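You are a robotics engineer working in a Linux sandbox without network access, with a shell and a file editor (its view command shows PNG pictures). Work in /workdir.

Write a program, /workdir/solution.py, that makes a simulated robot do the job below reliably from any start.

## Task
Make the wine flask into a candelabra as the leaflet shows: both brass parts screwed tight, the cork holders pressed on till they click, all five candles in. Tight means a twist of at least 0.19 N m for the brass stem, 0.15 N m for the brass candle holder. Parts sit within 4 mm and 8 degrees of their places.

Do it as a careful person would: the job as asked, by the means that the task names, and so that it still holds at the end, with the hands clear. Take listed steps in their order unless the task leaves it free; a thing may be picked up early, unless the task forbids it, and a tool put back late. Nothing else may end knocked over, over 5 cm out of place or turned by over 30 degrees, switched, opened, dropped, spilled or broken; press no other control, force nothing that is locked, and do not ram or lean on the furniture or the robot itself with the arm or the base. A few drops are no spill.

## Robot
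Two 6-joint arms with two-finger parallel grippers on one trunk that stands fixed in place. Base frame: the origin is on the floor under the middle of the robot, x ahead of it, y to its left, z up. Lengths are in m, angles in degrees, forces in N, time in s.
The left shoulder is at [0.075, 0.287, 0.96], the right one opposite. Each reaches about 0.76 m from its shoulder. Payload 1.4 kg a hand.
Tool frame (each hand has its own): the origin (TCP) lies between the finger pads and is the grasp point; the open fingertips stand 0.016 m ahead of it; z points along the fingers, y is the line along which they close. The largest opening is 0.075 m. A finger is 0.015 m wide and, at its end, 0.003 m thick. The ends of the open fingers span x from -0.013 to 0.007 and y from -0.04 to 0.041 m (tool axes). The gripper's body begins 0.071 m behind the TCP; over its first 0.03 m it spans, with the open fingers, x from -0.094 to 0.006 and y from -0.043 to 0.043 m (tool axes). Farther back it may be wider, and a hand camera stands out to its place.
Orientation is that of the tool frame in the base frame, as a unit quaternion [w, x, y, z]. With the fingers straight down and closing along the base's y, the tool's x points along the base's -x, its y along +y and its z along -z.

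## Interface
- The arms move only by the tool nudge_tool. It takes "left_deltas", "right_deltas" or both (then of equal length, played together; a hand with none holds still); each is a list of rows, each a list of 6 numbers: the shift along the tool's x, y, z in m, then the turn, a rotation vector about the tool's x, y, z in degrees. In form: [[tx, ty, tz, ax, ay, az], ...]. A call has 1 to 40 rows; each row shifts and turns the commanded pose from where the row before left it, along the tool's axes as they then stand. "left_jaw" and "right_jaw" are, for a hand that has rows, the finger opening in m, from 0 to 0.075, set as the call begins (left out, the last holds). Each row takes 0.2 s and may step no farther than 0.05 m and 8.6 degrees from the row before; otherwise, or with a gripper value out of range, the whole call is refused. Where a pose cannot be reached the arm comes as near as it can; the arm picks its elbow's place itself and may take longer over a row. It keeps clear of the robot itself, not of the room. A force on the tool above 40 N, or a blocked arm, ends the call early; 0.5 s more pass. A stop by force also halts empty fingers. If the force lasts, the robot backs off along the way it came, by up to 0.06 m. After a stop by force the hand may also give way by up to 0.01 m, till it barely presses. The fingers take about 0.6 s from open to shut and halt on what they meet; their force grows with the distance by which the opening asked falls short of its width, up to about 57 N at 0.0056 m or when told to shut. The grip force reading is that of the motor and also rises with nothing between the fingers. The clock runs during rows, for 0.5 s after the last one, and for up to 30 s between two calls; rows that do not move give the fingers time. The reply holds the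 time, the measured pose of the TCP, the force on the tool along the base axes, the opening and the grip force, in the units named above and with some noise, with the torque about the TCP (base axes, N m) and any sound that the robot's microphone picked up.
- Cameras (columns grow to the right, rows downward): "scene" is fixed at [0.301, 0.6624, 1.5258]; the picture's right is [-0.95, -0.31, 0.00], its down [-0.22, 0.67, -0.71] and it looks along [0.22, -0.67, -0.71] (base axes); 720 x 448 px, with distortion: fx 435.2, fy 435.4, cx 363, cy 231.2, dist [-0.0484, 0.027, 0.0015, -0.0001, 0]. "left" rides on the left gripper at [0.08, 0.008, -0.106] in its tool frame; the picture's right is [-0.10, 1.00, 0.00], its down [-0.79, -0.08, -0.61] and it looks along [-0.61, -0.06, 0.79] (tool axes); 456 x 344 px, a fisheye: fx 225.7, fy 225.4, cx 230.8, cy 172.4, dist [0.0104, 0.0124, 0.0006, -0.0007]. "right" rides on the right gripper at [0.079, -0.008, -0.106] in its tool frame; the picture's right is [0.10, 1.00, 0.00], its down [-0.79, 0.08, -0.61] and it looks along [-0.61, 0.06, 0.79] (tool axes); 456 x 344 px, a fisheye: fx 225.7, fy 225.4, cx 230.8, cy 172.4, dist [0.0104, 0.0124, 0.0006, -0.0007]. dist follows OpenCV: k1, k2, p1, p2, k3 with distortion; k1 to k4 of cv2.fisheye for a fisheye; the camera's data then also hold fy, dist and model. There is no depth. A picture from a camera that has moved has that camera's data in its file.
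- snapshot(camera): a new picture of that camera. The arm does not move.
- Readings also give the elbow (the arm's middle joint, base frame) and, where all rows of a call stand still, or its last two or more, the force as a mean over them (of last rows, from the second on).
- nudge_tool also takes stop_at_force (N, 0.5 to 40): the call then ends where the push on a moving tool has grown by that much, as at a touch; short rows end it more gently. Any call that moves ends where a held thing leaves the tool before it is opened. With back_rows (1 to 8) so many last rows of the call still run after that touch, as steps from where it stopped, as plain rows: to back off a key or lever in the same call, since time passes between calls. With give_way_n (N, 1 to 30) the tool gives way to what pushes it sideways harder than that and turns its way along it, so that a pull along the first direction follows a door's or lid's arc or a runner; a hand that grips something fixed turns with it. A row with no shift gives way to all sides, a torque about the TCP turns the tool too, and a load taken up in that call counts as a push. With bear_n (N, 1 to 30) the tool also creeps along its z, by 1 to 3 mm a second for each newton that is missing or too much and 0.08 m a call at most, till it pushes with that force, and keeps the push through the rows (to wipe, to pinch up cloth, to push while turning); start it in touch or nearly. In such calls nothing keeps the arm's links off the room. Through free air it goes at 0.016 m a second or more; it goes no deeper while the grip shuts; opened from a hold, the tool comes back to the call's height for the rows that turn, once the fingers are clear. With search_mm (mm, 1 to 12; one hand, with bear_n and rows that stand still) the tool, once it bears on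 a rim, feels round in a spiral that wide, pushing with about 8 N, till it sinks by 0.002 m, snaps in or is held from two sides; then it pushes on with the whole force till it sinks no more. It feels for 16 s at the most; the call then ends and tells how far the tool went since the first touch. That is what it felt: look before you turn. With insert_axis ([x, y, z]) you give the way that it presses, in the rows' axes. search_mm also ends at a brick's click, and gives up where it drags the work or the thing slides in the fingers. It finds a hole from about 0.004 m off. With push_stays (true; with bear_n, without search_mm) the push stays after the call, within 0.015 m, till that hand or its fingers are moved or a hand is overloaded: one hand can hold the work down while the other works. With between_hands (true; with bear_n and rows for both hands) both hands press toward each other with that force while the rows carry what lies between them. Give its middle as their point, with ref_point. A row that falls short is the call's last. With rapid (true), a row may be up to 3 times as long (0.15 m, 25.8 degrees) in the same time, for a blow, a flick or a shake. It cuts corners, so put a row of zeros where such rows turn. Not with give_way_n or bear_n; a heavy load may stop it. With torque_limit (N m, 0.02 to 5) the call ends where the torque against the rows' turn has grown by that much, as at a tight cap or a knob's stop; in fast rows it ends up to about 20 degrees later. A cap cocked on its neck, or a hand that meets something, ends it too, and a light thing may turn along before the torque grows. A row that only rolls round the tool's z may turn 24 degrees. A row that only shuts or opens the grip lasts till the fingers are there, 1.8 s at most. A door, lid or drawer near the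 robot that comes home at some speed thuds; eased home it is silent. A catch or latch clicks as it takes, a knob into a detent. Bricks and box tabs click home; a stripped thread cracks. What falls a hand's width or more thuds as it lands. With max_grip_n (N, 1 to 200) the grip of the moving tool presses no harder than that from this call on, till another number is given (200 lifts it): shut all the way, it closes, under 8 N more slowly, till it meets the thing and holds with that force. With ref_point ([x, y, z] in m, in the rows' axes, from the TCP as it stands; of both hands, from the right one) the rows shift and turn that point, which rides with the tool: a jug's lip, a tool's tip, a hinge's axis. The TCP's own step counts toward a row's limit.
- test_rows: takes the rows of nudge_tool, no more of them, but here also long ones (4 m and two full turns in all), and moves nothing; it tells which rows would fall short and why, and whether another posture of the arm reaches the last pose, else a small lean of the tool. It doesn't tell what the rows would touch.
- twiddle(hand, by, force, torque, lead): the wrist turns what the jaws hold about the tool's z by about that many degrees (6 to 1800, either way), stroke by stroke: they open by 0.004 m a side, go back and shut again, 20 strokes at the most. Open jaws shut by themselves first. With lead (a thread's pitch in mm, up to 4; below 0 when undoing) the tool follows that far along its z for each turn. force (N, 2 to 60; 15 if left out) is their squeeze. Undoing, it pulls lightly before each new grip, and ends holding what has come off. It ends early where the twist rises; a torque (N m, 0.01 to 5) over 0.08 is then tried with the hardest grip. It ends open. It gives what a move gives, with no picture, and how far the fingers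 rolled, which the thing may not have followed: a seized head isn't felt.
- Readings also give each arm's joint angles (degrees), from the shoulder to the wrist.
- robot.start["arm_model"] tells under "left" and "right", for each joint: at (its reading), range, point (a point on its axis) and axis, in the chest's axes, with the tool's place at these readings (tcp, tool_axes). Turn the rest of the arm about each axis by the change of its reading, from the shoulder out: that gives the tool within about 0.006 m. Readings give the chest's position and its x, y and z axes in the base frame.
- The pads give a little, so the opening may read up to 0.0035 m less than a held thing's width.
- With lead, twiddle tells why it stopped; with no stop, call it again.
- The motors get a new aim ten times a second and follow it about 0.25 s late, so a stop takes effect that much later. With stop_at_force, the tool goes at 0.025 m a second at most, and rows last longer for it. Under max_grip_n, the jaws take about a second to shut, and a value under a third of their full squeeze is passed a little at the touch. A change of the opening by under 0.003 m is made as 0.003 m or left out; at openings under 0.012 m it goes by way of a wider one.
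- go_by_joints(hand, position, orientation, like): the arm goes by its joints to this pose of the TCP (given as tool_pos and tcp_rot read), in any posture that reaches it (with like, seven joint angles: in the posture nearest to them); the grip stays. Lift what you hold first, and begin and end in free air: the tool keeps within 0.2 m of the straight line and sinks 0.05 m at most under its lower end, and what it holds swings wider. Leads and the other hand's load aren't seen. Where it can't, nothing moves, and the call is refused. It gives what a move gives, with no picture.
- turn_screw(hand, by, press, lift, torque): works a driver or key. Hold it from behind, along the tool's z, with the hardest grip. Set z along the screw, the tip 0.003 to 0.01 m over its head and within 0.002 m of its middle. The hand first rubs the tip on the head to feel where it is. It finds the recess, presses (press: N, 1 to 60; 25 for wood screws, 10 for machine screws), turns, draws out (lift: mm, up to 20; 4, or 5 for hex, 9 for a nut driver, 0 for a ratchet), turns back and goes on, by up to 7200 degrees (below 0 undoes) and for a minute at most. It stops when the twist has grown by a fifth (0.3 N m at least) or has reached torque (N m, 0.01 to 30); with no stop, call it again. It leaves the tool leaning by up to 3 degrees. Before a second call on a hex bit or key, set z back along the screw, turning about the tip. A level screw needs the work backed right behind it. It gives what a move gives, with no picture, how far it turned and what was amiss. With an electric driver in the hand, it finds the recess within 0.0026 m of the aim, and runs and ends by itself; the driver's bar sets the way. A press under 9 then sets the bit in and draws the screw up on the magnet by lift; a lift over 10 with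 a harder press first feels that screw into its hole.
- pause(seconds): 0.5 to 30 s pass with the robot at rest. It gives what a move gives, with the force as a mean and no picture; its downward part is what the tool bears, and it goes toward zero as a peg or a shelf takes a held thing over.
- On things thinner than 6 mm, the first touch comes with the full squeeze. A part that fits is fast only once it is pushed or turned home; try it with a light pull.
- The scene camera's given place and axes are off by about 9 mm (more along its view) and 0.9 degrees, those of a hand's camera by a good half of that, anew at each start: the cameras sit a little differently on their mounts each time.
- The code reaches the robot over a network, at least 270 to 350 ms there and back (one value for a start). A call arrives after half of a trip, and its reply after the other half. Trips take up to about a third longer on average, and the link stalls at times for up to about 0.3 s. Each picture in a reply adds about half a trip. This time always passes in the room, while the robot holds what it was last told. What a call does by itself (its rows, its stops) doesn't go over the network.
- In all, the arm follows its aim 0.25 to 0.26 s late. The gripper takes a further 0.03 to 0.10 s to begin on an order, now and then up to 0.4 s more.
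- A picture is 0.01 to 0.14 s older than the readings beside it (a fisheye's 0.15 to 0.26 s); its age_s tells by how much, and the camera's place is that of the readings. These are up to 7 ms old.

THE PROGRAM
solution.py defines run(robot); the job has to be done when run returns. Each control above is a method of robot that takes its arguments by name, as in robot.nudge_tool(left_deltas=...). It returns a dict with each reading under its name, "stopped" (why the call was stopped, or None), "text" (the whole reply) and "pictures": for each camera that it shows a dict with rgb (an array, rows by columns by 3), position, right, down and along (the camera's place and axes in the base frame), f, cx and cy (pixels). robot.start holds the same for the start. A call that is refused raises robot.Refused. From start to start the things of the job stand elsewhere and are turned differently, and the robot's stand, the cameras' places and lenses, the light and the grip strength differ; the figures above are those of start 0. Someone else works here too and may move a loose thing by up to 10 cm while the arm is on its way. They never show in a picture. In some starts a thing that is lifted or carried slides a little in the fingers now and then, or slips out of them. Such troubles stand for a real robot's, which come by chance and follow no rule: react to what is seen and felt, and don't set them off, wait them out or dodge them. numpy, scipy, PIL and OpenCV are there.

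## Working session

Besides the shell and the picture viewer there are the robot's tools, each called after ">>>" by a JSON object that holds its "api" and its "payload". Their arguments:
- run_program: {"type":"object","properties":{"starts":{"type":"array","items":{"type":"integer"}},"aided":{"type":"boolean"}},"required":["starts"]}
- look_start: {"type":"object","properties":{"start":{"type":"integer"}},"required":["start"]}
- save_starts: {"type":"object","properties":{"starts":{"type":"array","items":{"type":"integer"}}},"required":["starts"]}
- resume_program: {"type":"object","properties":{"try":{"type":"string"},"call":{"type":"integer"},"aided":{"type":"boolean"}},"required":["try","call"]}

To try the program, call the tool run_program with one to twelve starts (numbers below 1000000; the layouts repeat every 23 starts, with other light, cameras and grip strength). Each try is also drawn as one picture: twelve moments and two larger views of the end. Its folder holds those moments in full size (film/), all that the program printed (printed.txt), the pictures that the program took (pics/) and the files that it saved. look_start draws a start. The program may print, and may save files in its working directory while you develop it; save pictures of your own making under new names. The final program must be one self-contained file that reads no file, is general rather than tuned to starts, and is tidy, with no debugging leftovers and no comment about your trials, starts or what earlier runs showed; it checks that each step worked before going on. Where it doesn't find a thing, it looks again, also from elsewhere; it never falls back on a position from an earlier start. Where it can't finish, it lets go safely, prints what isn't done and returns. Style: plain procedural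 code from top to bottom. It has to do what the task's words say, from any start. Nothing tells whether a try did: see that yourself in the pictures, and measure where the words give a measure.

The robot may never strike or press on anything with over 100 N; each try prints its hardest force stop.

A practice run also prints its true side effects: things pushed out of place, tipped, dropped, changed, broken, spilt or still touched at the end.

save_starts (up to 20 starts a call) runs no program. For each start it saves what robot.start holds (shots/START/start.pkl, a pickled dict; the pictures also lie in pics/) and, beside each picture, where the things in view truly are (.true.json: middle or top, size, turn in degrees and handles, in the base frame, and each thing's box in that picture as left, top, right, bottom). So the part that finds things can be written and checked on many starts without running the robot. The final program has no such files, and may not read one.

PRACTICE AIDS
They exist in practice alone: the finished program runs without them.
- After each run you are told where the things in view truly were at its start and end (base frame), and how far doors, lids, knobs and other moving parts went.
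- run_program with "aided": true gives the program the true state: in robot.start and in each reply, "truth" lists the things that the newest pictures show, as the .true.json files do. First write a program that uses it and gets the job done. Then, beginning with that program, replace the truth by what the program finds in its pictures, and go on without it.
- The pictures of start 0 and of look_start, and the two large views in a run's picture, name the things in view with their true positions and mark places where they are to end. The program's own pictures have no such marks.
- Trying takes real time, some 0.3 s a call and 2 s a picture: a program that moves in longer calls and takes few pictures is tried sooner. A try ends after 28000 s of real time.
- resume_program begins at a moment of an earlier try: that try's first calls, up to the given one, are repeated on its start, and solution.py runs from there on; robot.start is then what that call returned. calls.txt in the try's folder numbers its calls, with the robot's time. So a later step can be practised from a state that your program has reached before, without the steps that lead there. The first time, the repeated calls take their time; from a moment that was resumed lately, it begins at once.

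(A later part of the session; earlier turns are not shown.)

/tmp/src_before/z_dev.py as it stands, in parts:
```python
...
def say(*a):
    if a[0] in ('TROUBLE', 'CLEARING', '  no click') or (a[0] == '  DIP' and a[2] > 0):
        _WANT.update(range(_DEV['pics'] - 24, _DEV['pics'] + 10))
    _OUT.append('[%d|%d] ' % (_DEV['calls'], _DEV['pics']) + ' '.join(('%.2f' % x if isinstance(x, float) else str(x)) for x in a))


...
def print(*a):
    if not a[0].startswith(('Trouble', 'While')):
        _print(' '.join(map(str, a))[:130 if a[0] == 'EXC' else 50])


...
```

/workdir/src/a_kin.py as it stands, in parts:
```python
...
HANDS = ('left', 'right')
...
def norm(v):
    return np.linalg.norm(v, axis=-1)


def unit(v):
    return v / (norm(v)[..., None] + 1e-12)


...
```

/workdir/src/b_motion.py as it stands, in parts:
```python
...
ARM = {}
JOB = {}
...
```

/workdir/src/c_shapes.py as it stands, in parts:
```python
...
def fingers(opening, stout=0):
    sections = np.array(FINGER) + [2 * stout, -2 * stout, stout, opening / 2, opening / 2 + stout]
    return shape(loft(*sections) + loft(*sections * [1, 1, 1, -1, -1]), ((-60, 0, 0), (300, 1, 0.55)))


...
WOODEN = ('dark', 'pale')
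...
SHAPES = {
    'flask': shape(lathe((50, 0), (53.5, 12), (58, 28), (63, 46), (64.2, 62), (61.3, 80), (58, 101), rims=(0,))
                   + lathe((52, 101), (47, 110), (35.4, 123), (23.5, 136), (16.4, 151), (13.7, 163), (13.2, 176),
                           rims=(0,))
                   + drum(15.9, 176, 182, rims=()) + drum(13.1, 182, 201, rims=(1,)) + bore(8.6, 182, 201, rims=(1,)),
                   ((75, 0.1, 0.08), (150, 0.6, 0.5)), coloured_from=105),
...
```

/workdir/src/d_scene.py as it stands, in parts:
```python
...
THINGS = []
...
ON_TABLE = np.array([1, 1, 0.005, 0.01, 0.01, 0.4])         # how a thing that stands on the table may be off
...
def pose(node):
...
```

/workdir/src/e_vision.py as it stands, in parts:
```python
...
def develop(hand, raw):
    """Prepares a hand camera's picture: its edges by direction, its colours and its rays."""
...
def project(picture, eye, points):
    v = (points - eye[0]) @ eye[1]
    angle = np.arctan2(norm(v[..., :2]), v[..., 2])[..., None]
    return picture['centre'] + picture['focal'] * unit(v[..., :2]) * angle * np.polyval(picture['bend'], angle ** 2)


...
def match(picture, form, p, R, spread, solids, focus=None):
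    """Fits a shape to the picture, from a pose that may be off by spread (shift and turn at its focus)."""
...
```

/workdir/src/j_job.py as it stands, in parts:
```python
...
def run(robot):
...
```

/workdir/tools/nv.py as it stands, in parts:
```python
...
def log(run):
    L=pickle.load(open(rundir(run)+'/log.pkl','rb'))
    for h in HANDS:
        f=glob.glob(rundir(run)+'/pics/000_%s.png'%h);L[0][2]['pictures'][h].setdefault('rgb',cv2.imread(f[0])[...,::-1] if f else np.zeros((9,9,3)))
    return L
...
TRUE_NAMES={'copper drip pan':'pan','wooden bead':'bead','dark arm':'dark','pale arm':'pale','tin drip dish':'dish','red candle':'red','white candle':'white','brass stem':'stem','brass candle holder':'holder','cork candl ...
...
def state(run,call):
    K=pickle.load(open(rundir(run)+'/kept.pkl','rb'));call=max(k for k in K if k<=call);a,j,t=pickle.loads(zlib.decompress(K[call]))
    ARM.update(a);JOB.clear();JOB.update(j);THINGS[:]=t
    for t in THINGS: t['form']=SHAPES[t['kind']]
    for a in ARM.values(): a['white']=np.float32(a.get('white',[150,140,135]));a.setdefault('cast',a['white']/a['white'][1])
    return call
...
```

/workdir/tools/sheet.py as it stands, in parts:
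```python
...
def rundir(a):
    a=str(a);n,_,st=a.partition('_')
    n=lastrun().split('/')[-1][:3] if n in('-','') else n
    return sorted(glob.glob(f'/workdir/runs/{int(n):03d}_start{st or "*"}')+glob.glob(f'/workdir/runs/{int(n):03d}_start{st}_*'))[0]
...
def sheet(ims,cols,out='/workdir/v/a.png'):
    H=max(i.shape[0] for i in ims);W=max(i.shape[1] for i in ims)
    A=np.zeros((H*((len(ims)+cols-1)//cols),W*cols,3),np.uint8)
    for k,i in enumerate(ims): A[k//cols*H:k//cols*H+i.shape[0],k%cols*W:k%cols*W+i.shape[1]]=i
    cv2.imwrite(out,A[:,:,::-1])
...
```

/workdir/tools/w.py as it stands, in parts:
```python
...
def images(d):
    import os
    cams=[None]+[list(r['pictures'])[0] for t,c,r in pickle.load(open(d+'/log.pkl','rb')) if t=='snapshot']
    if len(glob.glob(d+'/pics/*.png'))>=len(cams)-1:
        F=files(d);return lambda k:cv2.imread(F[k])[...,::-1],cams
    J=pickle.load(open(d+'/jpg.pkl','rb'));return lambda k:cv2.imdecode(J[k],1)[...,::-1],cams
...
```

>>> {"api": "run_program", "payload": {"starts": [207,208,209,210,211,212,213,214,215,216,217,218], "aided": true}}

```text
start 207: the program ran to its end; ended at 2555 s after 939 calls; force stops 0; side effects: none; picture: runs/052_start207/film.png
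truly, at the start (base frame, m): copper drip pan middle [0.374, -0.107, 0.745], turned -138.0 degrees; wooden bead middle [0.416, 0.035, 0.752], turned 34.0 degrees; dark arm middle [0.676, 0.232, 0.753], turned 75.0 degrees; pale arm middle [0.478, 0.315, 0.753], turned -13.0 degrees; tin drip dish middle [0.434, 0.115, 0.744], turned -112.0 degrees; red candle middle [0.588, -0.328, 0.787], turned -126.0 degrees; tin drip dish middle [0.565, 0.098, 0.744], turned -101.0 degrees; red candle middle [0.567, -0.357, 0.787], turned -126.0 degrees; tin drip dish middle [0.507, -0.015, 0.744], turned 17.0 degrees; red candle middle [0.545, -0.386, 0.787], turned -126.0 degrees; tin drip dish middle [0.522, 0.201, 0.744], turned 104.0 degrees; red candle middle [0.524, -0.415, 0.787], turned -126.0 degrees; tin drip dish middle [0.46, -0.09, 0.744], turned 11.0 degrees; white candle middle [0.503, -0.444, 0.787], turned -126.0 degrees; brass stem middle [0.401, -0.23, 0.758], turned -12.0 degrees; brass candle holder middle [0.571, 0.027, 0.754], turned -132.0 degrees
truly, at the end (base frame, m): copper drip pan middle [0.429, -0.201, 0.745], turned -154.0 degrees; wooden bead middle [0.408, -0.452, 0.752], turned -51.0 degrees; dark arm middle [0.433, -0.04, 0.753], turned 37.0 degrees; pale arm middle [0.589, -0.007, 0.749], turned -61.0 degrees; tin drip dish middle [0.434, 0.115, 0.744], turned -112.0 degrees; red candle middle [0.587, -0.327, 0.787], turned -126.0 degrees; tin drip dish middle [0.565, 0.098, 0.744], turned -101.0 degrees; red candle middle [0.566, -0.356, 0.787], turned -126.0 degrees; tin drip dish middle [0.546, 0.128, 0.75], turned 13.0 degrees; red candle middle [0.504, -0.197, 0.747], turned 154.0 degrees; tin drip dish middle [0.522, 0.201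, 0.744], turned 104.0 degrees; red candle middle [0.523, -0.415, 0.787], turned -126.0 degrees; tin drip dish middle [0.472, -0.336, 0.744], turned -26.0 degrees; white candle middle [0.502, -0.444, 0.787], turned -126.0 degrees; brass stem middle [0.502, 0.309, 0.758], turned 38.0 degrees; brass candle holder middle [0.583, 0.261, 0.754], turned -128.0 degrees
The candelabra is complete.
calls 939 steps left 0

start 208: the program ran to its end; ended at 2152 s after 788 calls; force stops 0; side effects: none; picture: runs/052_start208/film.png
truly, at the start (base frame, m): copper drip pan middle [0.545, -0.048, 0.745], turned 90.0 degrees; wooden bead middle [0.461, 0.108, 0.752], turned 103.0 degrees; dark arm middle [0.305, 0.485, 0.753], turned 175.0 degrees; pale arm middle [0.382, 0.259, 0.753], turned 81.0 degrees; tin drip dish middle [0.283, 0.382, 0.744], turned -84.0 degrees; red candle middle [0.541, -0.267, 0.787], turned -78.0 degrees; tin drip dish middle [0.291, 0.193, 0.744], turned 93.0 degrees; red candle middle [0.548, -0.302, 0.787], turned -78.0 degrees; tin drip dish middle [0.225, 0.193, 0.744], turned -1.0 degrees; red candle middle [0.556, -0.337, 0.787], turned -78.0 degrees; tin drip dish middle [0.478, 0.183, 0.744], turned 167.0 degrees; red candle middle [0.563, -0.373, 0.787], turned -78.0 degrees; tin drip dish middle [0.232, 0.108, 0.744], turned -26.0 degrees; white candle middle [0.57, -0.408, 0.787], turned -78.0 degrees; brass stem middle [0.3, 0.065, 0.758], turned 109.0 degrees; brass candle holder middle [0.395, -0.478, 0.754], turned 169.0 degrees
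truly, at the end (base frame, m): copper drip pan middle [0.437, 0.324, 0.745], turned -52.0 degrees; wooden bead middle [0.461, 0.109, 0.752], turned 104.0 degrees; dark arm middle [0.451, 0.223, 0.753], turned 18.0 degrees; pale arm middle [0.222, 0.176, 0.76], turned 38.0 degrees; tin drip dish middle [0.283, 0.382, 0.744], turned -84.0 degrees; red candle middle [0.454, -0.301, 0.783], turned -82.0 degrees; tin drip dish middle [0.291, 0.193, 0.744], turned 93.0 degrees; red candle middle [0.548, -0.303, 0.787], turned -79.0 degrees; tin drip dish middle [0.225, 0.193, 0.744], turned -1.0 degrees; red candle middle [0.552, -0.342, 0.788], turned -79.0 degrees; tin drip dish middle [0.474, 0.096, 0.758], turned 49.0 degrees; red candle middle [0.562, -0.373, 0.787], turned -78.0 degrees; tin drip dish middle [0.232, 0.108, 0.744], turned -26.0 degrees; white candle middle [0.599, -0.301, 0.759], turned 78.0 degrees; brass stem middle [0.3, 0.065, 0.758], turned 109.0 degrees; brass candle holder middle [0.474, -0.41, 0.754], turned -131.0 degrees
The candelabra is complete.
calls 788 steps left 0

start 209: the program ran to its end; ended at 2412 s after 997 calls; force stops 0; side effects: none; picture: runs/052_start209/film.png
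truly, at the start (base frame, m): copper drip pan middle [0.475, 0.193, 0.745], turned 46.0 degrees; wooden bead middle [0.379, 0.327, 0.752], turned -3.0 degrees; dark arm middle [0.615, 0.25, 0.753], turned 87.0 degrees; pale arm middle [0.55, 0.266, 0.753], turned -93.0 degrees; tin drip dish middle [0.616, -0.011, 0.744], turned -179.0 degrees; red candle middle [0.592, -0.226, 0.787], turned -108.0 degrees; tin drip dish middle [0.384, -0.004, 0.744], turned -141.0 degrees; red candle middle [0.581, -0.26, 0.787], turned -108.0 degrees; tin drip dish middle [0.365, 0.403, 0.744], turned 138.0 degrees; red candle middle [0.569, -0.294, 0.787], turned -108.0 degrees; tin drip dish middle [0.552, 0.409, 0.744], turned 108.0 degrees; red candle middle [0.558, -0.328, 0.787], turned -108.0 degrees; tin drip dish middle [0.483, 0.089, 0.744], turned -40.0 degrees; white candle middle [0.546, -0.362, 0.787], turned -108.0 degrees; brass stem middle [0.455, 0.344, 0.758], turned 83.0 degrees; cork candle holder middle [0.486, -0.432, 0.754], turned 129.0 degrees
truly, at the end (base frame, m): copper drip pan middle [0.529, 0.093, 0.745], turned 76.0 degrees; wooden bead middle [0.379, 0.327, 0.752], turned -3.0 degrees; dark arm middle [0.587, 0.345, 0.749], turned -55.0 degrees; pale arm middle [0.512, 0.026, 0.749], turned 49.0 degrees; tin drip dish middle [0.616, -0.011, 0.744], turned -179.0 degrees; red candle middle [0.592, -0.226, 0.787], turned -108.0 degrees; tin drip dish middle [0.485, -0.199, 0.744], turned -179.0 degrees; red candle middle [0.581, -0.26, 0.787], turned -108.0 degrees; tin drip dish middle [0.365, 0.403, 0.744], turned 138.0 degrees; red candle middle [0.569, -0.294, 0.787], turned -108.0 degrees; tin drip dish middle [0.54, 0.321, 0.744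], turned 131.0 degrees; red candle middle [0.424, -0.13, 0.747], turned -3.0 degrees; tin drip dish middle [0.484, 0.066, 0.744], turned -11.0 degrees; white candle middle [0.546, -0.362, 0.787], turned -108.0 degrees; brass stem middle [0.474, 0.232, 0.753], turned -68.0 degrees; brass candle holder middle [0.407, -0.476, 0.753], turned 107.0 degrees
The candelabra is complete.
calls 997 steps left 0

start 210: the program ran to its end; ended at 2047 s after 836 calls; force stops 0; side effects: none; picture: runs/052_start210/film.png
truly, at the start (base frame, m): copper drip pan middle [0.627, 0.11, 0.745], turned -133.0 degrees; wooden bead middle [0.314, 0.143, 0.752], turned 3.0 degrees; dark arm middle [0.429, 0.387, 0.753], turned -7.0 degrees; pale arm middle [0.426, 0.162, 0.753], turned 89.0 degrees; tin drip dish middle [0.358, 0.269, 0.744], turned 82.0 degrees; red candle middle [0.458, -0.242, 0.787], turned -73.0 degrees; tin drip dish middle [0.622, 0.396, 0.744], turned -29.0 degrees; red candle middle [0.469, -0.277, 0.787], turned -73.0 degrees; tin drip dish middle [0.287, 0.247, 0.744], turned 151.0 degrees; red candle middle [0.479, -0.311, 0.787], turned -73.0 degrees; tin drip dish middle [0.242, 0.338, 0.744], turned -126.0 degrees; red candle middle [0.49, -0.345, 0.787], turned -73.0 degrees; tin drip dish middle [0.317, 0.064, 0.744], turned 103.0 degrees; white candle middle [0.5, -0.38, 0.787], turned -73.0 degrees; brass stem middle [0.337, -0.231, 0.758], turned 70.0 degrees; brass candle holder middle [0.315, -0.074, 0.754], turned -104.0 degrees
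truly, at the end (base frame, m): 
The candelabra is complete.
calls 836 steps left 0

start 211: the program ran to its end; ended at 2266 s after 862 calls; force stops 0; side effects: none; picture: runs/052_start211/film.png
truly, at the start (base frame, m): copper drip pan middle [0.243, -0.053, 0.745], turned -60.0 degrees; wooden bead middle [0.516, 0.137, 0.752], turned 57.0 degrees; dark arm middle [0.438, 0.359, 0.753], turned -174.0 degrees; pale arm middle [0.427, 0.177, 0.753], turned -90.0 degrees; tin drip dish middle [0.344, 0.241, 0.744], turned -113.0 degrees; red candle middle [0.564, -0.317, 0.787], turned -109.0 degrees; tin drip dish middle [0.301, 0.065, 0.744], turned 125.0 degrees; red candle middle [0.552, -0.351, 0.787], turned -109.0 degrees; tin drip dish middle [0.281, 0.162, 0.744], turned -100.0 degrees; red candle middle [0.54, -0.385, 0.787], turned -109.0 degrees; tin drip dish middle [0.377, 0.125, 0.744], turned -179.0 degrees; red candle middle [0.529, -0.419, 0.787], turned -109.0 degrees; tin drip dish middle [0.261, 0.341, 0.744], turned -96.0 degrees; white candle middle [0.517, -0.453, 0.787], turned -109.0 degrees; brass stem middle [0.551, -0.201, 0.758], turned 54.0 degrees; brass candle holder middle [0.406, -0.267, 0.754], turned -50.0 degrees
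truly, at the end (base frame, m): copper drip pan middle [0.466, -0.152, 0.745], turned -41.0 degrees; wooden bead middle [0.481, 0.36, 0.752], turned 131.0 degrees; dark arm middle [0.491, 0.224, 0.764], turned 171.0 degrees; pale arm middle [0.511, 0.22, 0.753], turned 12.0 degrees; tin drip dish middle [0.344, 0.241, 0.744], turned -113.0 degrees; red candle middle [0.561, -0.316, 0.787], turned -109.0 degrees; tin drip dish middle [0.543, 0.289, 0.744], turned 126.0 degrees; red candle middle [0.549, -0.35, 0.787], turned -109.0 degrees; tin drip dish middle [0.281, 0.162, 0.744], turned -100.0 degrees; red candle middle [0.359, -0.459, 0.746], turned 57.0 degrees; tin drip dish middle [0.379, 0.126, 0.744], turned 178.0 degrees; red candle middle [0.526, -0.418, 0.787], turned -109.0 degrees; tin drip dish middle [0.261, 0.341, 0.744], turned -96.0 degrees; white candle middle [0.514, -0.452, 0.787], turned -109.0 degrees; brass stem middle [0.652, -0.184, 0.753], turned -65.0 degrees; brass candle holder middle [0.341, -0.136, 0.753], turned 40.0 degrees
The candelabra is complete.
calls 862 steps left 0

start 212: the program ran to its end; ended at 1051 s after 425 calls; force stops 0; side effects: none; picture: runs/052_start212/film.png
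truly, at the start (base frame, m): copper drip pan middle [0.353, 0.166, 0.745], turned -1.0 degrees; wooden bead middle [0.273, 0.033, 0.752], turned 114.0 degrees; dark arm middle [0.493, 0.103, 0.753], turned 96.0 degrees; pale arm middle [0.43, 0.111, 0.753], turned 96.0 degrees; tin drip dish middle [0.343, 0.066, 0.744], turned 25.0 degrees; red candle middle [0.445, -0.383, 0.787], turned -102.0 degrees; tin drip dish middle [0.342, 0.254, 0.744], turned -74.0 degrees; red candle middle [0.437, -0.419, 0.787], turned -102.0 degrees; tin drip dish middle [0.362, -0.039, 0.744], turned 49.0 degrees; red candle middle [0.43, -0.454, 0.787], turned -102.0 degrees; tin drip dish middle [0.261, -0.092, 0.744], turned 130.0 degrees; red candle middle [0.422, -0.489, 0.787], turned -102.0 degrees; tin drip dish middle [0.24, 0.156, 0.744], turned -168.0 degrees; white candle middle [0.414, -0.524, 0.787], turned -102.0 degrees; brass stem middle [0.223, 0.245, 0.758], turned -105.0 degrees; brass candle holder middle [0.332, -0.461, 0.754], turned -108.0 degrees
truly, at the end (base frame, m): copper drip pan middle [0.353, 0.166, 0.745], turned -1.0 degrees; wooden bead middle [0.556, -0.262, 0.752], turned 23.0 degrees; dark arm middle [0.493, 0.103, 0.753], turned 96.0 degrees; pale arm middle [0.434, 0.06, 0.753], turned 101.0 degrees; tin drip dish middle [0.522, 0.319, 0.744], turned 83.0 degrees; red candle middle [0.445, -0.383, 0.787], turned -102.0 degrees; tin drip dish middle [0.342, 0.254, 0.744], turned -74.0 degrees; red candle middle [0.437, -0.419, 0.787], turned -102.0 degrees; tin drip dish middle [0.403, 0.334, 0.744], turned 114.0 degrees; red candle middle [0.43, -0.454, 0.787], turned -102.0 degrees; tin drip dish middle [0.375, -0.299, 0.744],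 turned 34.0 degrees; red candle middle [0.422, -0.489, 0.787], turned -102.0 degrees; tin drip dish middle [0.24, 0.156, 0.744], turned -168.0 degrees; white candle middle [0.414, -0.524, 0.787], turned -102.0 degrees; brass stem middle [0.223, 0.245, 0.758], turned -105.0 degrees; brass candle holder middle [0.332, -0.461, 0.754], turned -108.0 degrees
The candelabra is complete.
calls 425 steps left 0

start 213: the program ran to its end; ended at 2378 s after 966 calls; force stops 0; side effects: none; picture: runs/052_start213/film.png
truly, at the start (base frame, m): copper drip pan middle [0.672, -0.015, 0.745], turned -143.0 degrees; wooden bead middle [0.617, 0.164, 0.752], turned 39.0 degrees; dark arm middle [0.672, 0.178, 0.753], turned 85.0 degrees; pale arm middle [0.538, 0.084, 0.753], turned -74.0 degrees; tin drip dish middle [0.354, 0.014, 0.744], turned -45.0 degrees; red candle middle [0.583, -0.329, 0.787], turned -120.0 degrees; tin drip dish middle [0.4, 0.138, 0.744], turned -43.0 degrees; red candle middle [0.566, -0.36, 0.787], turned -120.0 degrees; tin drip dish middle [0.341, 0.329, 0.744], turned 105.0 degrees; red candle middle [0.548, -0.391, 0.787], turned -120.0 degrees; tin drip dish middle [0.445, 0.013, 0.744], turned 130.0 degrees; red candle middle [0.53, -0.422, 0.787], turned -120.0 degrees; tin drip dish middle [0.431, 0.249, 0.744], turned -73.0 degrees; white candle middle [0.512, -0.454, 0.787], turned -120.0 degrees; brass stem middle [0.398, -0.099, 0.758], turned 52.0 degrees; brass candle holder middle [0.634, -0.571, 0.754], turned -69.0 degrees
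truly, at the end (base frame, m): copper drip pan middle [0.596, 0.373, 0.745], turned -95.0 degrees; wooden bead middle [0.617, 0.164, 0.752], turned 39.0 degrees; dark arm middle [0.576, -0.012, 0.753], turned 137.0 degrees; pale arm middle [0.569, -0.157, 0.753], turned 20.0 degrees; tin drip dish middle [0.504, 0.341, 0.744], turned 19.0 degrees; red candle middle [0.584, -0.329, 0.787], turned -120.0 degrees; tin drip dish middle [0.4, 0.138, 0.744], turned -43.0 degrees; red candle middle [0.439, -0.497, 0.783], turned -30.0 degrees; tin drip dish middle [0.341, 0.329, 0.744], turned 105.0 degrees; red candle middle [0.548, -0.391, 0.787], turned -120.0 degrees; tin drip dish middle [0.465, 0.238, 0.75], turned -164.0 degrees; red candle middle [0.53, -0.422, 0.787], turned -120.0 degrees; tin drip dish middle [0.434, 0.252, 0.744], turned -68.0 degrees; white candle middle [0.401, -0.302, 0.747], turned -132.0 degrees; brass stem middle [0.4, -0.42, 0.753], turned -150.0 degrees; brass candle holder middle [0.548, -0.086, 0.754], turned 145.0 degrees
The candelabra is complete.
calls 966 steps left 0

start 214: the program ran to its end; ended at 2733 s after 1024 calls; force stops 0; side effects: none; picture: runs/052_start214/film.png
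truly, at the start (base frame, m): copper drip pan middle [0.536, -0.083, 0.745], turned 103.0 degrees; wooden bead middle [0.486, -0.207, 0.752], turned 15.0 degrees; dark arm middle [0.564, 0.226, 0.753], turned -103.0 degrees; pale arm middle [0.323, 0.379, 0.753], turned 32.0 degrees; tin drip dish middle [0.323, 0.131, 0.744], turned 59.0 degrees; red candle middle [0.468, -0.279, 0.787], turned -127.0 degrees; tin drip dish middle [0.371, 0.226, 0.744], turned -52.0 degrees; red candle middle [0.446, -0.308, 0.787], turned -127.0 degrees; tin drip dish middle [0.274, 0.26, 0.744], turned -167.0 degrees; red candle middle [0.424, -0.337, 0.787], turned -127.0 degrees; tin drip dish middle [0.309, 0.046, 0.744], turned 125.0 degrees; red candle middle [0.403, -0.366, 0.787], turned -127.0 degrees; tin drip dish middle [0.235, 0.025, 0.744], turned 89.0 degrees; white candle middle [0.381, -0.394, 0.787], turned -127.0 degrees; brass stem middle [0.431, 0.035, 0.758], turned 114.0 degrees; brass candle holder middle [0.583, -0.226, 0.754], turned -171.0 degrees
truly, at the end (base frame, m): copper drip pan middle [0.578, -0.2, 0.745], turned 52.0 degrees; wooden bead middle [0.486, -0.207, 0.752], turned 15.0 degrees; dark arm middle [0.502, 0.353, 0.749], turned -174.0 degrees; pale arm middle [0.541, -0.073, 0.753], turned 60.0 degrees; tin drip dish middle [0.323, 0.131, 0.744], turned 59.0 degrees; red candle middle [0.469, -0.279, 0.787], turned -126.0 degrees; tin drip dish middle [0.371, 0.226, 0.744], turned -52.0 degrees; red candle middle [0.448, -0.308, 0.787], turned -126.0 degrees; tin drip dish middle [0.274, 0.26, 0.744], turned -167.0 degrees; red candle middle [0.427, -0.337, 0.787], turned -126.0 degrees; tin drip dish middle [0.562, 0.234, 0.744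], turned -60.0 degrees; red candle middle [0.575, -0.474, 0.783], turned -9.0 degrees; tin drip dish middle [0.454, 0.142, 0.744], turned 129.0 degrees; white candle middle [0.385, -0.332, 0.762], turned -125.0 degrees; brass stem middle [0.464, 0.25, 0.781], turned 75.0 degrees; brass candle holder middle [0.708, -0.323, 0.753], turned -97.0 degrees
The candelabra is complete.
calls 1024 steps left 0

start 215: the program ran to its end; ended at 2427 s after 887 calls; force stops 0; side effects: none; picture: runs/052_start215/film.png
truly, at the start (base frame, m): copper drip pan middle [0.637, 0.025, 0.745], turned 1.0 degrees; wooden bead middle [0.306, 0.152, 0.752], turned 98.0 degrees; dark arm middle [0.42, 0.469, 0.753], turned -6.0 degrees; pale arm middle [0.557, 0.321, 0.753], turned -21.0 degrees; tin drip dish middle [0.402, 0.084, 0.744], turned 89.0 degrees; red candle middle [0.552, -0.302, 0.787], turned -130.0 degrees; tin drip dish middle [0.378, 0.216, 0.744], turned -8.0 degrees; red candle middle [0.529, -0.33, 0.787], turned -130.0 degrees; tin drip dish middle [0.371, 0.402, 0.744], turned -113.0 degrees; red candle middle [0.506, -0.357, 0.787], turned -130.0 degrees; tin drip dish middle [0.517, 0.195, 0.744], turned -81.0 degrees; red candle middle [0.483, -0.385, 0.787], turned -130.0 degrees; tin drip dish middle [0.377, 0.291, 0.744], turned -54.0 degrees; white candle middle [0.46, -0.412, 0.787], turned -130.0 degrees; brass stem middle [0.396, -0.02, 0.758], turned -48.0 degrees; brass candle holder middle [0.479, -0.164, 0.754], turned -65.0 degrees
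truly, at the end (base frame, m): copper drip pan middle [0.602, 0.273, 0.77], turned 30.0 degrees; wooden bead middle [0.306, 0.152, 0.752], turned 98.0 degrees; dark arm middle [0.582, 0.275, 0.766], turned 12.0 degrees; pale arm middle [0.51, 0.21, 0.753], turned -63.0 degrees; tin drip dish middle [0.402, 0.084, 0.744], turned 89.0 degrees; red candle middle [0.552, -0.302, 0.787], turned -129.0 degrees; tin drip dish middle [0.42, 0.111, 0.75], turned -66.0 degrees; red candle middle [0.529, -0.33, 0.787], turned -129.0 degrees; tin drip dish middle [0.371, 0.402, 0.744], turned -113.0 degrees; red candle middle [0.506, -0.358, 0.787], turned -129.0 degrees; tin drip dish middle [0.517, 0.195, 0.744], turned -81.0 degrees; red candle middle [0.479, -0.245, 0.747], turned -23.0 degrees; tin drip dish middle [0.377, 0.291, 0.744], turned -54.0 degrees; white candle middle [0.417, -0.336, 0.783], turned 114.0 degrees; brass stem middle [0.592, -0.44, 0.753], turned -165.0 degrees; brass candle holder middle [0.479, -0.059, 0.753], turned 54.0 degrees
The candelabra is complete.
calls 887 steps left 0

start 216: the program ran to its end; ended at 2483 s after 988 calls; force stops 0; side effects: none; picture: runs/052_start216/film.png
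truly, at the start (base frame, m): copper drip pan middle [0.457, 0.039, 0.745], turned -87.0 degrees; wooden bead middle [0.334, -0.048, 0.752], turned -40.0 degrees; dark arm middle [0.605, 0.222, 0.753], turned -93.0 degrees; pale arm middle [0.673, 0.126, 0.753], turned -95.0 degrees; tin drip dish middle [0.397, -0.13, 0.744], turned -41.0 degrees; red candle middle [0.633, -0.35, 0.787], turned -94.0 degrees; tin drip dish middle [0.345, 0.263, 0.744], turned -141.0 degrees; red candle middle [0.631, -0.386, 0.787], turned -94.0 degrees; tin drip dish middle [0.482, 0.322, 0.744], turned 84.0 degrees; red candle middle [0.628, -0.421, 0.787], turned -94.0 degrees; tin drip dish middle [0.327, 0.143, 0.744], turned -110.0 degrees; red candle middle [0.625, -0.457, 0.787], turned -94.0 degrees; tin drip dish middle [0.502, 0.118, 0.744], turned 79.0 degrees; white candle middle [0.623, -0.493, 0.787], turned -94.0 degrees; brass stem middle [0.453, 0.217, 0.758], turned -33.0 degrees; brass candle holder middle [0.465, -0.224, 0.754], turned 99.0 degrees
truly, at the end (base frame, m): copper drip pan middle [0.535, -0.31, 0.745], turned -131.0 degrees; wooden bead middle [0.536, -0.393, 0.752], turned -130.0 degrees; dark arm middle [0.57, -0.057, 0.753], turned -151.0 degrees; pale arm middle [0.585, -0.167, 0.753], turned -176.0 degrees; tin drip dish middle [0.397, -0.13, 0.744], turned -41.0 degrees; red candle middle [0.423, -0.266, 0.783], turned 174.0 degrees; tin drip dish middle [0.345, 0.263, 0.744], turned -141.0 degrees; red candle middle [0.626, -0.382, 0.788], turned -95.0 degrees; red candle middle [0.627, -0.421, 0.787], turned -94.0 degrees; tin drip dish middle [0.327, 0.143, 0.744], turned -110.0 degrees; red candle middle [0.625, -0.457, 0.787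], turned -94.0 degrees; white candle middle [0.528, -0.235, 0.783], turned 4.0 degrees; brass stem middle [0.453, 0.217, 0.758], turned -33.0 degrees; brass candle holder middle [0.451, -0.333, 0.754], turned -98.0 degrees; cork candle holder middle [0.363, 0.051, 0.751], turned 151.0 degrees; cork candle holder middle [0.342, -0.321, 0.754], turned -27.0 degrees
The candelabra is complete.
calls 988 steps left 0

start 217: the program ran to its end; ended at 2442 s after 940 calls; force stops 0; side effects: none; picture: runs/052_start217/film.png
truly, at the start (base frame, m): copper drip pan middle [0.293, -0.165, 0.745], turned -85.0 degrees; wooden bead middle [0.468, 0.296, 0.752], turned 123.0 degrees; dark arm middle [0.532, 0.154, 0.753], turned 106.0 degrees; pale arm middle [0.415, 0.287, 0.753], turned 96.0 degrees; tin drip dish middle [0.453, 0.119, 0.744], turned 165.0 degrees; red candle middle [0.503, -0.284, 0.787], turned -96.0 degrees; tin drip dish middle [0.373, 0.128, 0.744], turned 32.0 degrees; red candle middle [0.499, -0.32, 0.787], turned -96.0 degrees; tin drip dish middle [0.258, 0.266, 0.744], turned 111.0 degrees; red candle middle [0.496, -0.355, 0.787], turned -96.0 degrees; tin drip dish middle [0.346, 0.202, 0.744], turned 160.0 degrees; red candle middle [0.492, -0.391, 0.787], turned -96.0 degrees; tin drip dish middle [0.295, -0.015, 0.744], turned -89.0 degrees; white candle middle [0.488, -0.427, 0.787], turned -96.0 degrees; brass stem middle [0.608, -0.17, 0.758], turned 151.0 degrees; brass candle holder middle [0.518, -0.211, 0.754], turned 162.0 degrees
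truly, at the end (base frame, m): copper drip pan middle [0.579, -0.075, 0.745], turned -147.0 degrees; wooden bead middle [0.37, 0.456, 0.752], turned 138.0 degrees; dark arm middle [0.454, 0.026, 0.753], turned 143.0 degrees; pale arm middle [0.538, 0.195, 0.753], turned 158.0 degrees; tin drip dish middle [0.36, 0.059, 0.744], turned -172.0 degrees; red candle middle [0.502, -0.284, 0.787], turned -96.0 degrees; tin drip dish middle [0.367, 0.129, 0.744], turned 23.0 degrees; red candle middle [0.58, -0.441, 0.783], turned 100.0 degrees; tin drip dish middle [0.258, 0.266, 0.744], turned 111.0 degrees; red candle middle [0.495, -0.355, 0.787], turned -96.0 degrees; tin drip dish middle [0.346, 0.202, 0.744], turned 160.0 degrees; red candle middle [0.492, -0.391, 0.787], turned -96.0 degrees; tin drip dish middle [0.419, -0.188, 0.744], turned 32.0 degrees; white candle middle [0.488, -0.427, 0.787], turned -96.0 degrees; brass stem middle [0.608, -0.17, 0.758], turned 151.0 degrees; brass candle holder middle [0.306, -0.456, 0.753], turned -3.0 degrees
The candelabra is complete.
calls 940 steps left 0

start 218: the program ran to its end; ended at 2517 s after 927 calls; force stops 0; side effects: none; picture: runs/052_start218/film.png
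truly, at the start (base frame, m): copper drip pan middle [0.439, -0.258, 0.745], turned 86.0 degrees; wooden bead middle [0.329, -0.083, 0.752], turned 129.0 degrees; dark arm middle [0.562, 0.278, 0.753], turned -92.0 degrees; pale arm middle [0.486, 0.318, 0.753], turned 81.0 degrees; tin drip dish middle [0.279, 0.022, 0.744], turned -106.0 degrees; red candle middle [0.517, -0.375, 0.787], turned -77.0 degrees; red candle middle [0.525, -0.41, 0.787], turned -77.0 degrees; tin drip dish middle [0.391, 0.167, 0.744], turned -21.0 degrees; red candle middle [0.533, -0.445, 0.787], turned -77.0 degrees; tin drip dish middle [0.368, 0.298, 0.744], turned -49.0 degrees; red candle middle [0.541, -0.481, 0.787], turned -77.0 degrees; tin drip dish middle [0.357, -0.021, 0.744], turned 171.0 degrees; white candle middle [0.549, -0.516, 0.787], turned -77.0 degrees; brass stem middle [0.342, -0.18, 0.758], turned 144.0 degrees; brass candle holder middle [0.548, -0.211, 0.754], turned -117.0 degrees; cork candle holder middle [0.63, -0.287, 0.754], turned 118.0 degrees
truly, at the end (base frame, m): copper drip pan middle [0.439, -0.258, 0.745], turned 86.0 degrees; wooden bead middle [0.489, -0.143, 0.752], turned 165.0 degrees; dark arm middle [0.326, 0.197, 0.749], turned 44.0 degrees; pale arm middle [0.548, 0.33, 0.753], turned 176.0 degrees; tin drip dish middle [0.587, 0.08, 0.744], turned -48.0 degrees; red candle middle [0.522, -0.294, 0.783], turned 75.0 degrees; tin drip dish middle [0.583, -0.096, 0.744], turned -142.0 degrees; red candle middle [0.525, -0.411, 0.787], turned -77.0 degrees; tin drip dish middle [0.391, 0.167, 0.744], turned -21.0 degrees; red candle middle [0.533, -0.446, 0.787], turned -77.0 degrees; tin drip dish middle [0.368, 0.298, 0.744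], turned -49.0 degrees; red candle middle [0.541, -0.481, 0.787], turned -77.0 degrees; tin drip dish middle [0.583, 0.258, 0.744], turned -82.0 degrees; white candle middle [0.549, -0.516, 0.787], turned -77.0 degrees; brass stem middle [0.3, -0.027, 0.753], turned 61.0 degrees; brass candle holder middle [0.58, -0.102, 0.759], turned -97.0 degrees
The candelabra is complete.
calls 927 steps left 0
```

```bash
cd /workdir; cat > tools/dr.py <<'E'
import glob,re,sys,collections
tot=collections.defaultdict(lambda:[0,0])
for d in sorted(glob.glob('runs/0%s_*'%sys.argv[1])):
    cur=[];print('==',d[-3:])
    for s in open(d+'/say.txt'):
        m=re.match(r'\[(\d+)\|(\d+)\] (.*)',s)
        if not m: continue
        c,p,t=m.groups();w=t.split()
        if t.startswith('TOSS'): 
            if any('!' in x for x in cur): print('   (pre)',' '.join(cur)[:200])
            cur=['%s@%s|%s'%(w[1],c,p)];kind=w[1]
        elif t.startswith('search'): cur.append('s')
        elif t.startswith('fetch'): cur.append('f%s'%w[-1][:-3])
        elif t.startswith('put'): cur.append('p')
        elif t.startswith(('TROUBLE','CLEARING')): cur.append('!'+' '.join(w[-4:]))
        elif t.startswith('RESULT'):
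            ok='FAILED' not in t and float(w[-3])<20
            if 'toss' not in t: tot[kind][0]+=ok;tot[kind][1]+=1
            if not ok or len(sys.argv)>2 or sum('!' in x for x in cur)>1: print('  ',' '.join(cur).replace('s s','ss').replace('s s','ss')[:230],'=>',' '.join(w[-3:]))
            cur=[]
    if cur: print('   (cut)',' '.join(cur)[:200])
print(dict(tot))
E
python3 tools/dr.py 52
```

```text
== 207
   cork@221|58 s f51 !not where it was !cannot be got at !cannot be got at !cannot be got at !cannot be got at => FAILED regain ('cork',)
   pale@311|74 s f45 p f45 p f45 p f45 p f45 p !bring the pale arm => FAILED regain ('pale',)
   dark@486|123 sssssssssssssss !dark arm was found => FAILED regain ('dark',)
   red@637|159 f0 => 179 9.29 1
   dish@700|174 sssssssssssssss !drip dish was found => FAILED regain ('dish',)
   (cut) p
== 208
   pan@66|14 s f35 p f5 !not where it wassssssssssssssss !copper pan was found => FAILED regain ('pan',)
   dish@210|47 sssssssssssssss !drip dish was found => FAILED regain ('dish',)
   pale@312|68 sssssssssssssss !pale arm was found => FAILED regain ('pale',)
   cork@492|111 s f40 => 140 275.28 1
   (pre) p f40 !not where it was s f40
   white@705|163 sssssssssssssss !white candle was found => FAILED regain ('white',)
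== 209
   pale@139|36 s f15 p f0 p f30 p f20 p f45 p !bring the pale arm => FAILED regain ('pale',)
   pan@291|78 sssssssssssssss !copper pan was found => FAILED regain ('pan',)
   red@482|124 f10 => 179 3.86 1
   (pre) p !where it was put f40
   dark@718|184 s f45 p f50 !arm was not caught s f15 p f45 p f45 p f30 p f30 p !bring the dark arm => FAILED regain ('dark',)
   (cut) p
== 210
   (pre) f30 p f35 p f35 p f25 p f35 !not where it was s s s f40
   dish@674|168 s f45 => 178 11.91 1
   (cut) p
== 211
   (pre) p f35 !now the measured one s f35 !not where it was f30
   holder@311|76 !cannot be got at f40 !not where it was f30 p f25 => 2 8.28 3
   dark@428|104 sssssssssssssss !dark arm was found => FAILED regain ('dark',)
   cork@705|172 f35 !not where it was f40 !the other way round f35 => 90 288.34 3
   (cut) p
== 212
   f35 p f35 p f40 p f30 !not where it wasssss f30 p f25 p !where it was put !flask was not found !flask was not found !flask was not found => FAILED set_flask ()
   !(most recent call last): !(most recent call last): !(most recent call last): !(most recent call last): !(most recent call last): => FAILED seed ()
== 213
   holder@385|102 !cannot be got at f40 p f0 !the other way round f50 p f40 => 1 5.82 3
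   red@576|151 f15 p f30 => 179 9.88 1
   dish@664|173 sssssssssssssss !drip dish was found => FAILED regain ('dish',)
   (cut) p
== 214
   holder@207|57 s !cannot be got at !cannot be got at !cannot be got at !cannot be got at !cannot be got at => FAILED regain ('holder',)
   (pre) p f35 !now the measured one f35
   dish@497|123 sssssssssssssss !drip dish was found => FAILED regain ('dish',)
   dark@613|151 sssss f15 p f15 p f0 p f15 p f30 p !bring the dark arm => FAILED regain ('dark',)
   white@941|235 sssssssssssssss !white candle was found => FAILED regain ('white',)
== 215
   holder@130|31 s f27 !not where it wass !cannot be got at f28 !not where it wass f22 !not where it wass !cannot be got at => FAILED regain ('holder',)
   pale@252|53 sssssssssssssss !pale arm was found => FAILED regain ('pale',)
   (pre) p !where it was put s s f35
   dish@440|95 sssssssssssssss !drip dish was found => FAILED regain ('dish',)
   (pre) p f45 !not where it was f45
   (pre) p !where it was put f40
   (cut) p
== 216
   cork@594|154 sssssssssssssss !cork holder was found => FAILED regain ('cork',)
   holder@689|175 s f35 !not where it wass f50 p !where it was put f40 => 0 5.46 3
   bead@871|220 f15 !not where it was f15 !not where it was f15 p f45 => 2 4.15 3
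   (cut) p
== 217
   dark@197|50 sssssssssssssss !dark arm was found => FAILED regain ('dark',)
   (pre) f40 !dish was not caught f35
   bead@404|103 sssssssssssssss !no bead was found => FAILED regain ('bead',)
   (cut) p
== 218
   dark@202|49 sssssssssssssss !dark arm was found => FAILED regain ('dark',)
   bead@381|92 f37 p f35 => 180 5.48 1
   stem@464|114 s !cannot be got at !cannot be got at !cannot be got at !cannot be got at !cannot be got at => FAILED regain ('stem',)
   cork@680|159 sssssssssssssss !cork holder was found => FAILED regain ('cork',)
   holder@774|180 ssssssssss f30 !the other way round f30 !not where it was f35 !not where it was f50 !not where it wasss f30 !the other way round => FAILED regain ('holder',)
{'cork': [6, 11], 'pale': [7, 11], 'dark': [5, 11], 'holder': [8, 11], 'red': [8, 11], 'dish': [5, 13], 'stem': [3, 4], 'pan': [7, 9], 'white': [3, 5], 'bead': [2, 4]}
```

```bash
cd /workdir && cat tools/w.py; cat tools/sheet.py | head -30; cat > /tmp/a.py <<'E'
from nv import *
L=log('52_207')
for t,c,r in L[1:]:
    if c.get('pic')==126: print(r['truth'][:2],len(r['truth']),r['pictures'].keys(),[ (k,list(v)) for k,v in r['pictures'].items()]); print([x['name'] for x in r['truth']])
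E
./py /tmp/a.py
```

```text
# w.py run pics scale cols [crop]: pictures with their fits
import sys,pickle,glob,numpy as np,cv2
from sheet import sheet,rundir
def files(d):
    fs=sorted(glob.glob(d+'/pics/*.png'),key=lambda f:int(f.split('/')[-1].split('_')[0]));n=sum(t=='snapshot' for t,c,r in pickle.load(open(d+'/log.pkl','rb')))
    return [None]+fs[len(fs)-n:]
def images(d):
    import os
    cams=[None]+[list(r['pictures'])[0] for t,c,r in pickle.load(open(d+'/log.pkl','rb')) if t=='snapshot']
    if len(glob.glob(d+'/pics/*.png'))>=len(cams)-1:
        F=files(d);return lambda k:cv2.imread(F[k])[...,::-1],cams
    J=pickle.load(open(d+'/jpg.pkl','rb'));return lambda k:cv2.imdecode(J[k],1)[...,::-1],cams
if __name__=='__main__':
    ims=[];sc=float(sys.argv[2]);crop=eval(sys.argv[4]) if len(sys.argv)>4 else None
    for item in sys.argv[1].split():
        run,ks=item.split(':');d=rundir(run);get,cams=images(d);N=pickle.load(open(d+'/notes.pkl','rb'))
        for k in eval('['+ks+']'):
            im=cv2.resize((255*(get(abs(k))/255)**.75).astype(np.uint8),None,fx=sc,fy=sc,interpolation=cv2.INTER_CUBIC)
            for f in N:
                if f['pic']!=k or f['kind']=='fingers' or('good' not in f and f['score']<.5): continue
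                col=(0,255,255) if f.get('good') else (255,0,0) if 'good' in f else (255,255,0);u=(f['pixels']/32+.5)*sc-.5
                for x,y in u.round().astype(int): im[y,x]=col
                cv2.putText(im,'%s %.0f %.0f'%(f['kind'],100*f['score'],f['surprise']),(int(u[:,0].max())+3,int(u[:,1].mean())),0,.4,col)
            if crop: im=im[int(crop[1]*sc):int(crop[3]*sc),int(crop[0]*sc):int(crop[2]*sc)].copy()
            cv2.putText(im,'%s %d %s'%(run,abs(k),cams[abs(k)][0]),(2,11),0,.4,(255,255,0));ims.append(im)
    sheet(ims,int(sys.argv[3]))
import sys,glob,pickle,numpy as np,cv2
def lastrun(): return sorted(glob.glob('/workdir/runs/*'))[-1]
def rundir(a):
    a=str(a);n,_,st=a.partition('_')
    n=lastrun().split('/')[-1][:3] if n in('-','') else n
    return sorted(glob.glob(f'/workdir/runs/{int(n):03d}_start{st or "*"}')+glob.glob(f'/workdir/runs/{int(n):03d}_start{st}_*'))[0]
def pics(d):
    L=pickle.load(open(d+'/log.pkl','rb'))
    return [(t,c,p) for t,_,r in L[1:] for c,p in r.get('pictures',{}).items()]
def sheet(ims,cols,out='/workdir/v/a.png'):
    H=max(i.shape[0] for i in ims);W=max(i.shape[1] for i in ims)
    A=np.zeros((H*((len(ims)+cols-1)//cols),W*cols,3),np.uint8)
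    for k,i in enumerate(ims): A[k//cols*H:k//cols*H+i.shape[0],k%cols*W:k%cols*W+i.shape[1]]=i
    cv2.imwrite(out,A[:,:,::-1])
if __name__=='__main__':
    P=pics(rundir(sys.argv[1]));sel=eval(sys.argv[2]) if sys.argv[2]!='all' else range(len(P));sc=float(sys.argv[3]);cols=int(sys.argv[4])
    crop=eval(sys.argv[5]) if len(sys.argv)>5 else None
    ims=[]
    for k in sel:
        t,c,p=P[k];im=np.array(p['rgb'])
        if crop: im=im[crop[1]:crop[3],crop[0]:crop[2]]
        elif c=='scene' and any(P[j][1]!='scene' for j in sel): im=cv2.resize(im,(456,284),interpolation=cv2.INTER_AREA)
        im=cv2.resize(im,None,fx=sc,fy=sc,interpolation=cv2.INTER_CUBIC if sc>1 else cv2.INTER_AREA)
        cv2.putText(im,f'{k} {c} {t[5:]}',(3,12),0,0.45,(255,255,0),1);ims.append(im)
    sheet(ims,cols);print(len(P))
[{'name': 'copper drip pan', 'centre': [0.574, -0.504, 0.745], 'size': [0.058, 0.058, 0.01], 'yaw': 159.0, 'tilt': 0, 'foot_top_z': [0.74, 0.75]}, {'name': 'wooden bead', 'centre': [0.408, -0.452, 0.752], 'size': [0.026, 0.026, 0.024], 'yaw': -51.0, 'tilt': 0, 'foot_top_z': [0.74, 0.764]}] 16 dict_keys(['right']) [('right', ['position', 'right', 'down', 'along', 'f', 'cx', 'cy', 'fy', 'dist', 'model', 'age_s'])]
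['copper drip pan', 'wooden bead', 'dark arm', 'pale arm', 'tin drip dish', 'red candle', 'tin drip dish', 'red candle', 'tin drip dish', 'red candle', 'tin drip dish', 'red candle', 'tin drip dish', 'white candle', 'brass stem', 'brass candle holder']
```

```bash
cd /workdir && cat > tools/fc.py <<'E'
from nv import *
import re,w
def cases(n):
    out=[]
    for d in sorted(glob.glob('runs/0%s_*'%n)):
        cur=None
        for s in open(d+'/say.txt'):
            m=re.match(r'\[(\d+)\|(\d+)\] (.*)',s)
            if not m: continue
            c,p,t=m.groups();x=t.split()
            if t.startswith('TOSS'): cur=dict(d=d,run='%s_%s'%(n,d[-3:]),kind=x[1],call=int(c),pic=int(p),tr=[])
            elif cur and t.startswith('TROUBLE'): cur['tr'].append(t)
            elif cur and t.startswith('RESULT'):
                cur.update(end=int(p),endcall=int(c),ok='FAILED' not in t and (float(x[-3])<20 or cur['kind']=='bead' or float(x[-2])>60));out.append(cur);cur=None
    return out
_L={}
def rlog(run):
    if run not in _L:
        _L.clear();L=log(run);_L[run]=(L,{c['pic']:(c,r) for t,c,r in L[1:] if 'pic' in c},w.images(rundir(run))[0])
    return _L[run]
def scene_at(run,k):
    """picture k with the state that the program had just before it"""
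    L,P,get=rlog(run);c,r=P[k];state(run,c['call'])
    things,cams=pickle.loads(c['things'])
    for h in HANDS:
        a=c['arm'][h];ARM[h].update({key:a[key].copy() for key in('joints','read','command','errors')},opening=float(a['opening']),held=None)
        ARM[h]['camera'].update(p=cams[h][0],R=cams[h][1]);ARM[h]['fingers']['form']=fingers(round(ARM[h]['opening'],1))
    old={t['number']:t for t in THINGS};by={t['number']:t for t in things};n=max(t['at'].stop for t in things)
    if n>len(JOB['spread']):
        m=len(JOB['spread']);JOB['spread']=np.pad(JOB['spread'],(0,n-m));JOB['spread'][m:,m:]=np.diag(np.tile((2*ON_TABLE)**2,(n-m)//6))
    for t in things:
        o=old.get(t['number'],{});t.update(form=SHAPES[t['kind']],belief=o.get('belief',1),tints=o.get('tints',[]),parent=by.get(t['parent'],t['parent']))
        if t['parent'] in HANDS: ARM[t['parent']]['held']=t
    THINGS[:]=things
    h,p=list(r['pictures'].items())[0];pic=develop(h,dict(p,rgb=get(k)));pic.update(rgb=get(k),k=k,s=run[-3:]);return pic
def fallen_truth(case,k=None):
    L,P,get=rlog(case['run'])
    mine=lambda r:[x for x in r.get('truth') or [] if TRUE_NAMES.get(x['name'])==case['kind']]
    things=pickle.loads(P[case['pic']+1][0]['things'])[0]
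    before=[x['centre'] for t,c,r in L[:case['call']+1] for x in mine(r)]+[[0,0,0]]
    for j in range(k or case['pic']+1,max(P)+1):
        for x in mine(P[j][1]):
            if norm(np.array(before)-x['centre']).min()>0.012: return x
def crop(pic,point,size=200,half=75,text=''):
    eye=pose(pic['camera']);c=project(pic,eye,point);sc=size/2/(half*225/norm(point-eye[0]))
    M=np.array([[sc,0,size/2-sc*c[0]],[0,sc,size/2-sc*c[1]]]);im=cv2.warpAffine((255*(pic['rgb']/255)**.75).astype(np.uint8),M,(size,size),flags=cv2.INTER_CUBIC)[::-1,::-1].copy()
    for i,t in enumerate(text.split('\n')): cv2.putText(im,t,(2,11+12*i),0,.4,(255,255,255),2);cv2.putText(im,t,(2,11+12*i),0,.4,(0,0,200))
    return im
def best_pic(case,point):
    L,P,get=rlog(case['run']);best=[]
    for k in range(case['pic']+1,case['end']+1):
        p=list(P[k][1]['pictures'].values())[0];v=point-np.array(p['position'])*1e3
        best.append((norm(v)+3000*max(0,.72-unit(v)@p['along'])+2000*max(0,unit(v)@p['down']+.05)+1000*max(0,.6+unit(v)[2]),k))
    return min(best)[1]
if __name__=='__main__':
    T=[]
    for case in cases(sys.argv[1]):
        if case['ok']: continue
        x=fallen_truth(case)
        if not x: print(case['run'],case['kind'],case['pic'],'no truth');continue
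        c=np.array(x['centre'])*1e3;k=best_pic(case,c)
        T.append(crop(scene_at(case['run'],k),c,230,130 if case['kind'] in WOODEN else 75,'%s %s pic%d %s\n%s t%d'%(case['run'][3:],case['kind'],k,' '.join((case['tr'] or ['wrong way'])[-1].split()[-2:]),c.astype(int),x['tilt'])))
    sheet(T,7)
E
./py tools/fc.py 52
```

```text
52_207 cork 58 no truth
52_216 cork 154 no truth
52_218 cork 159 no truth
```

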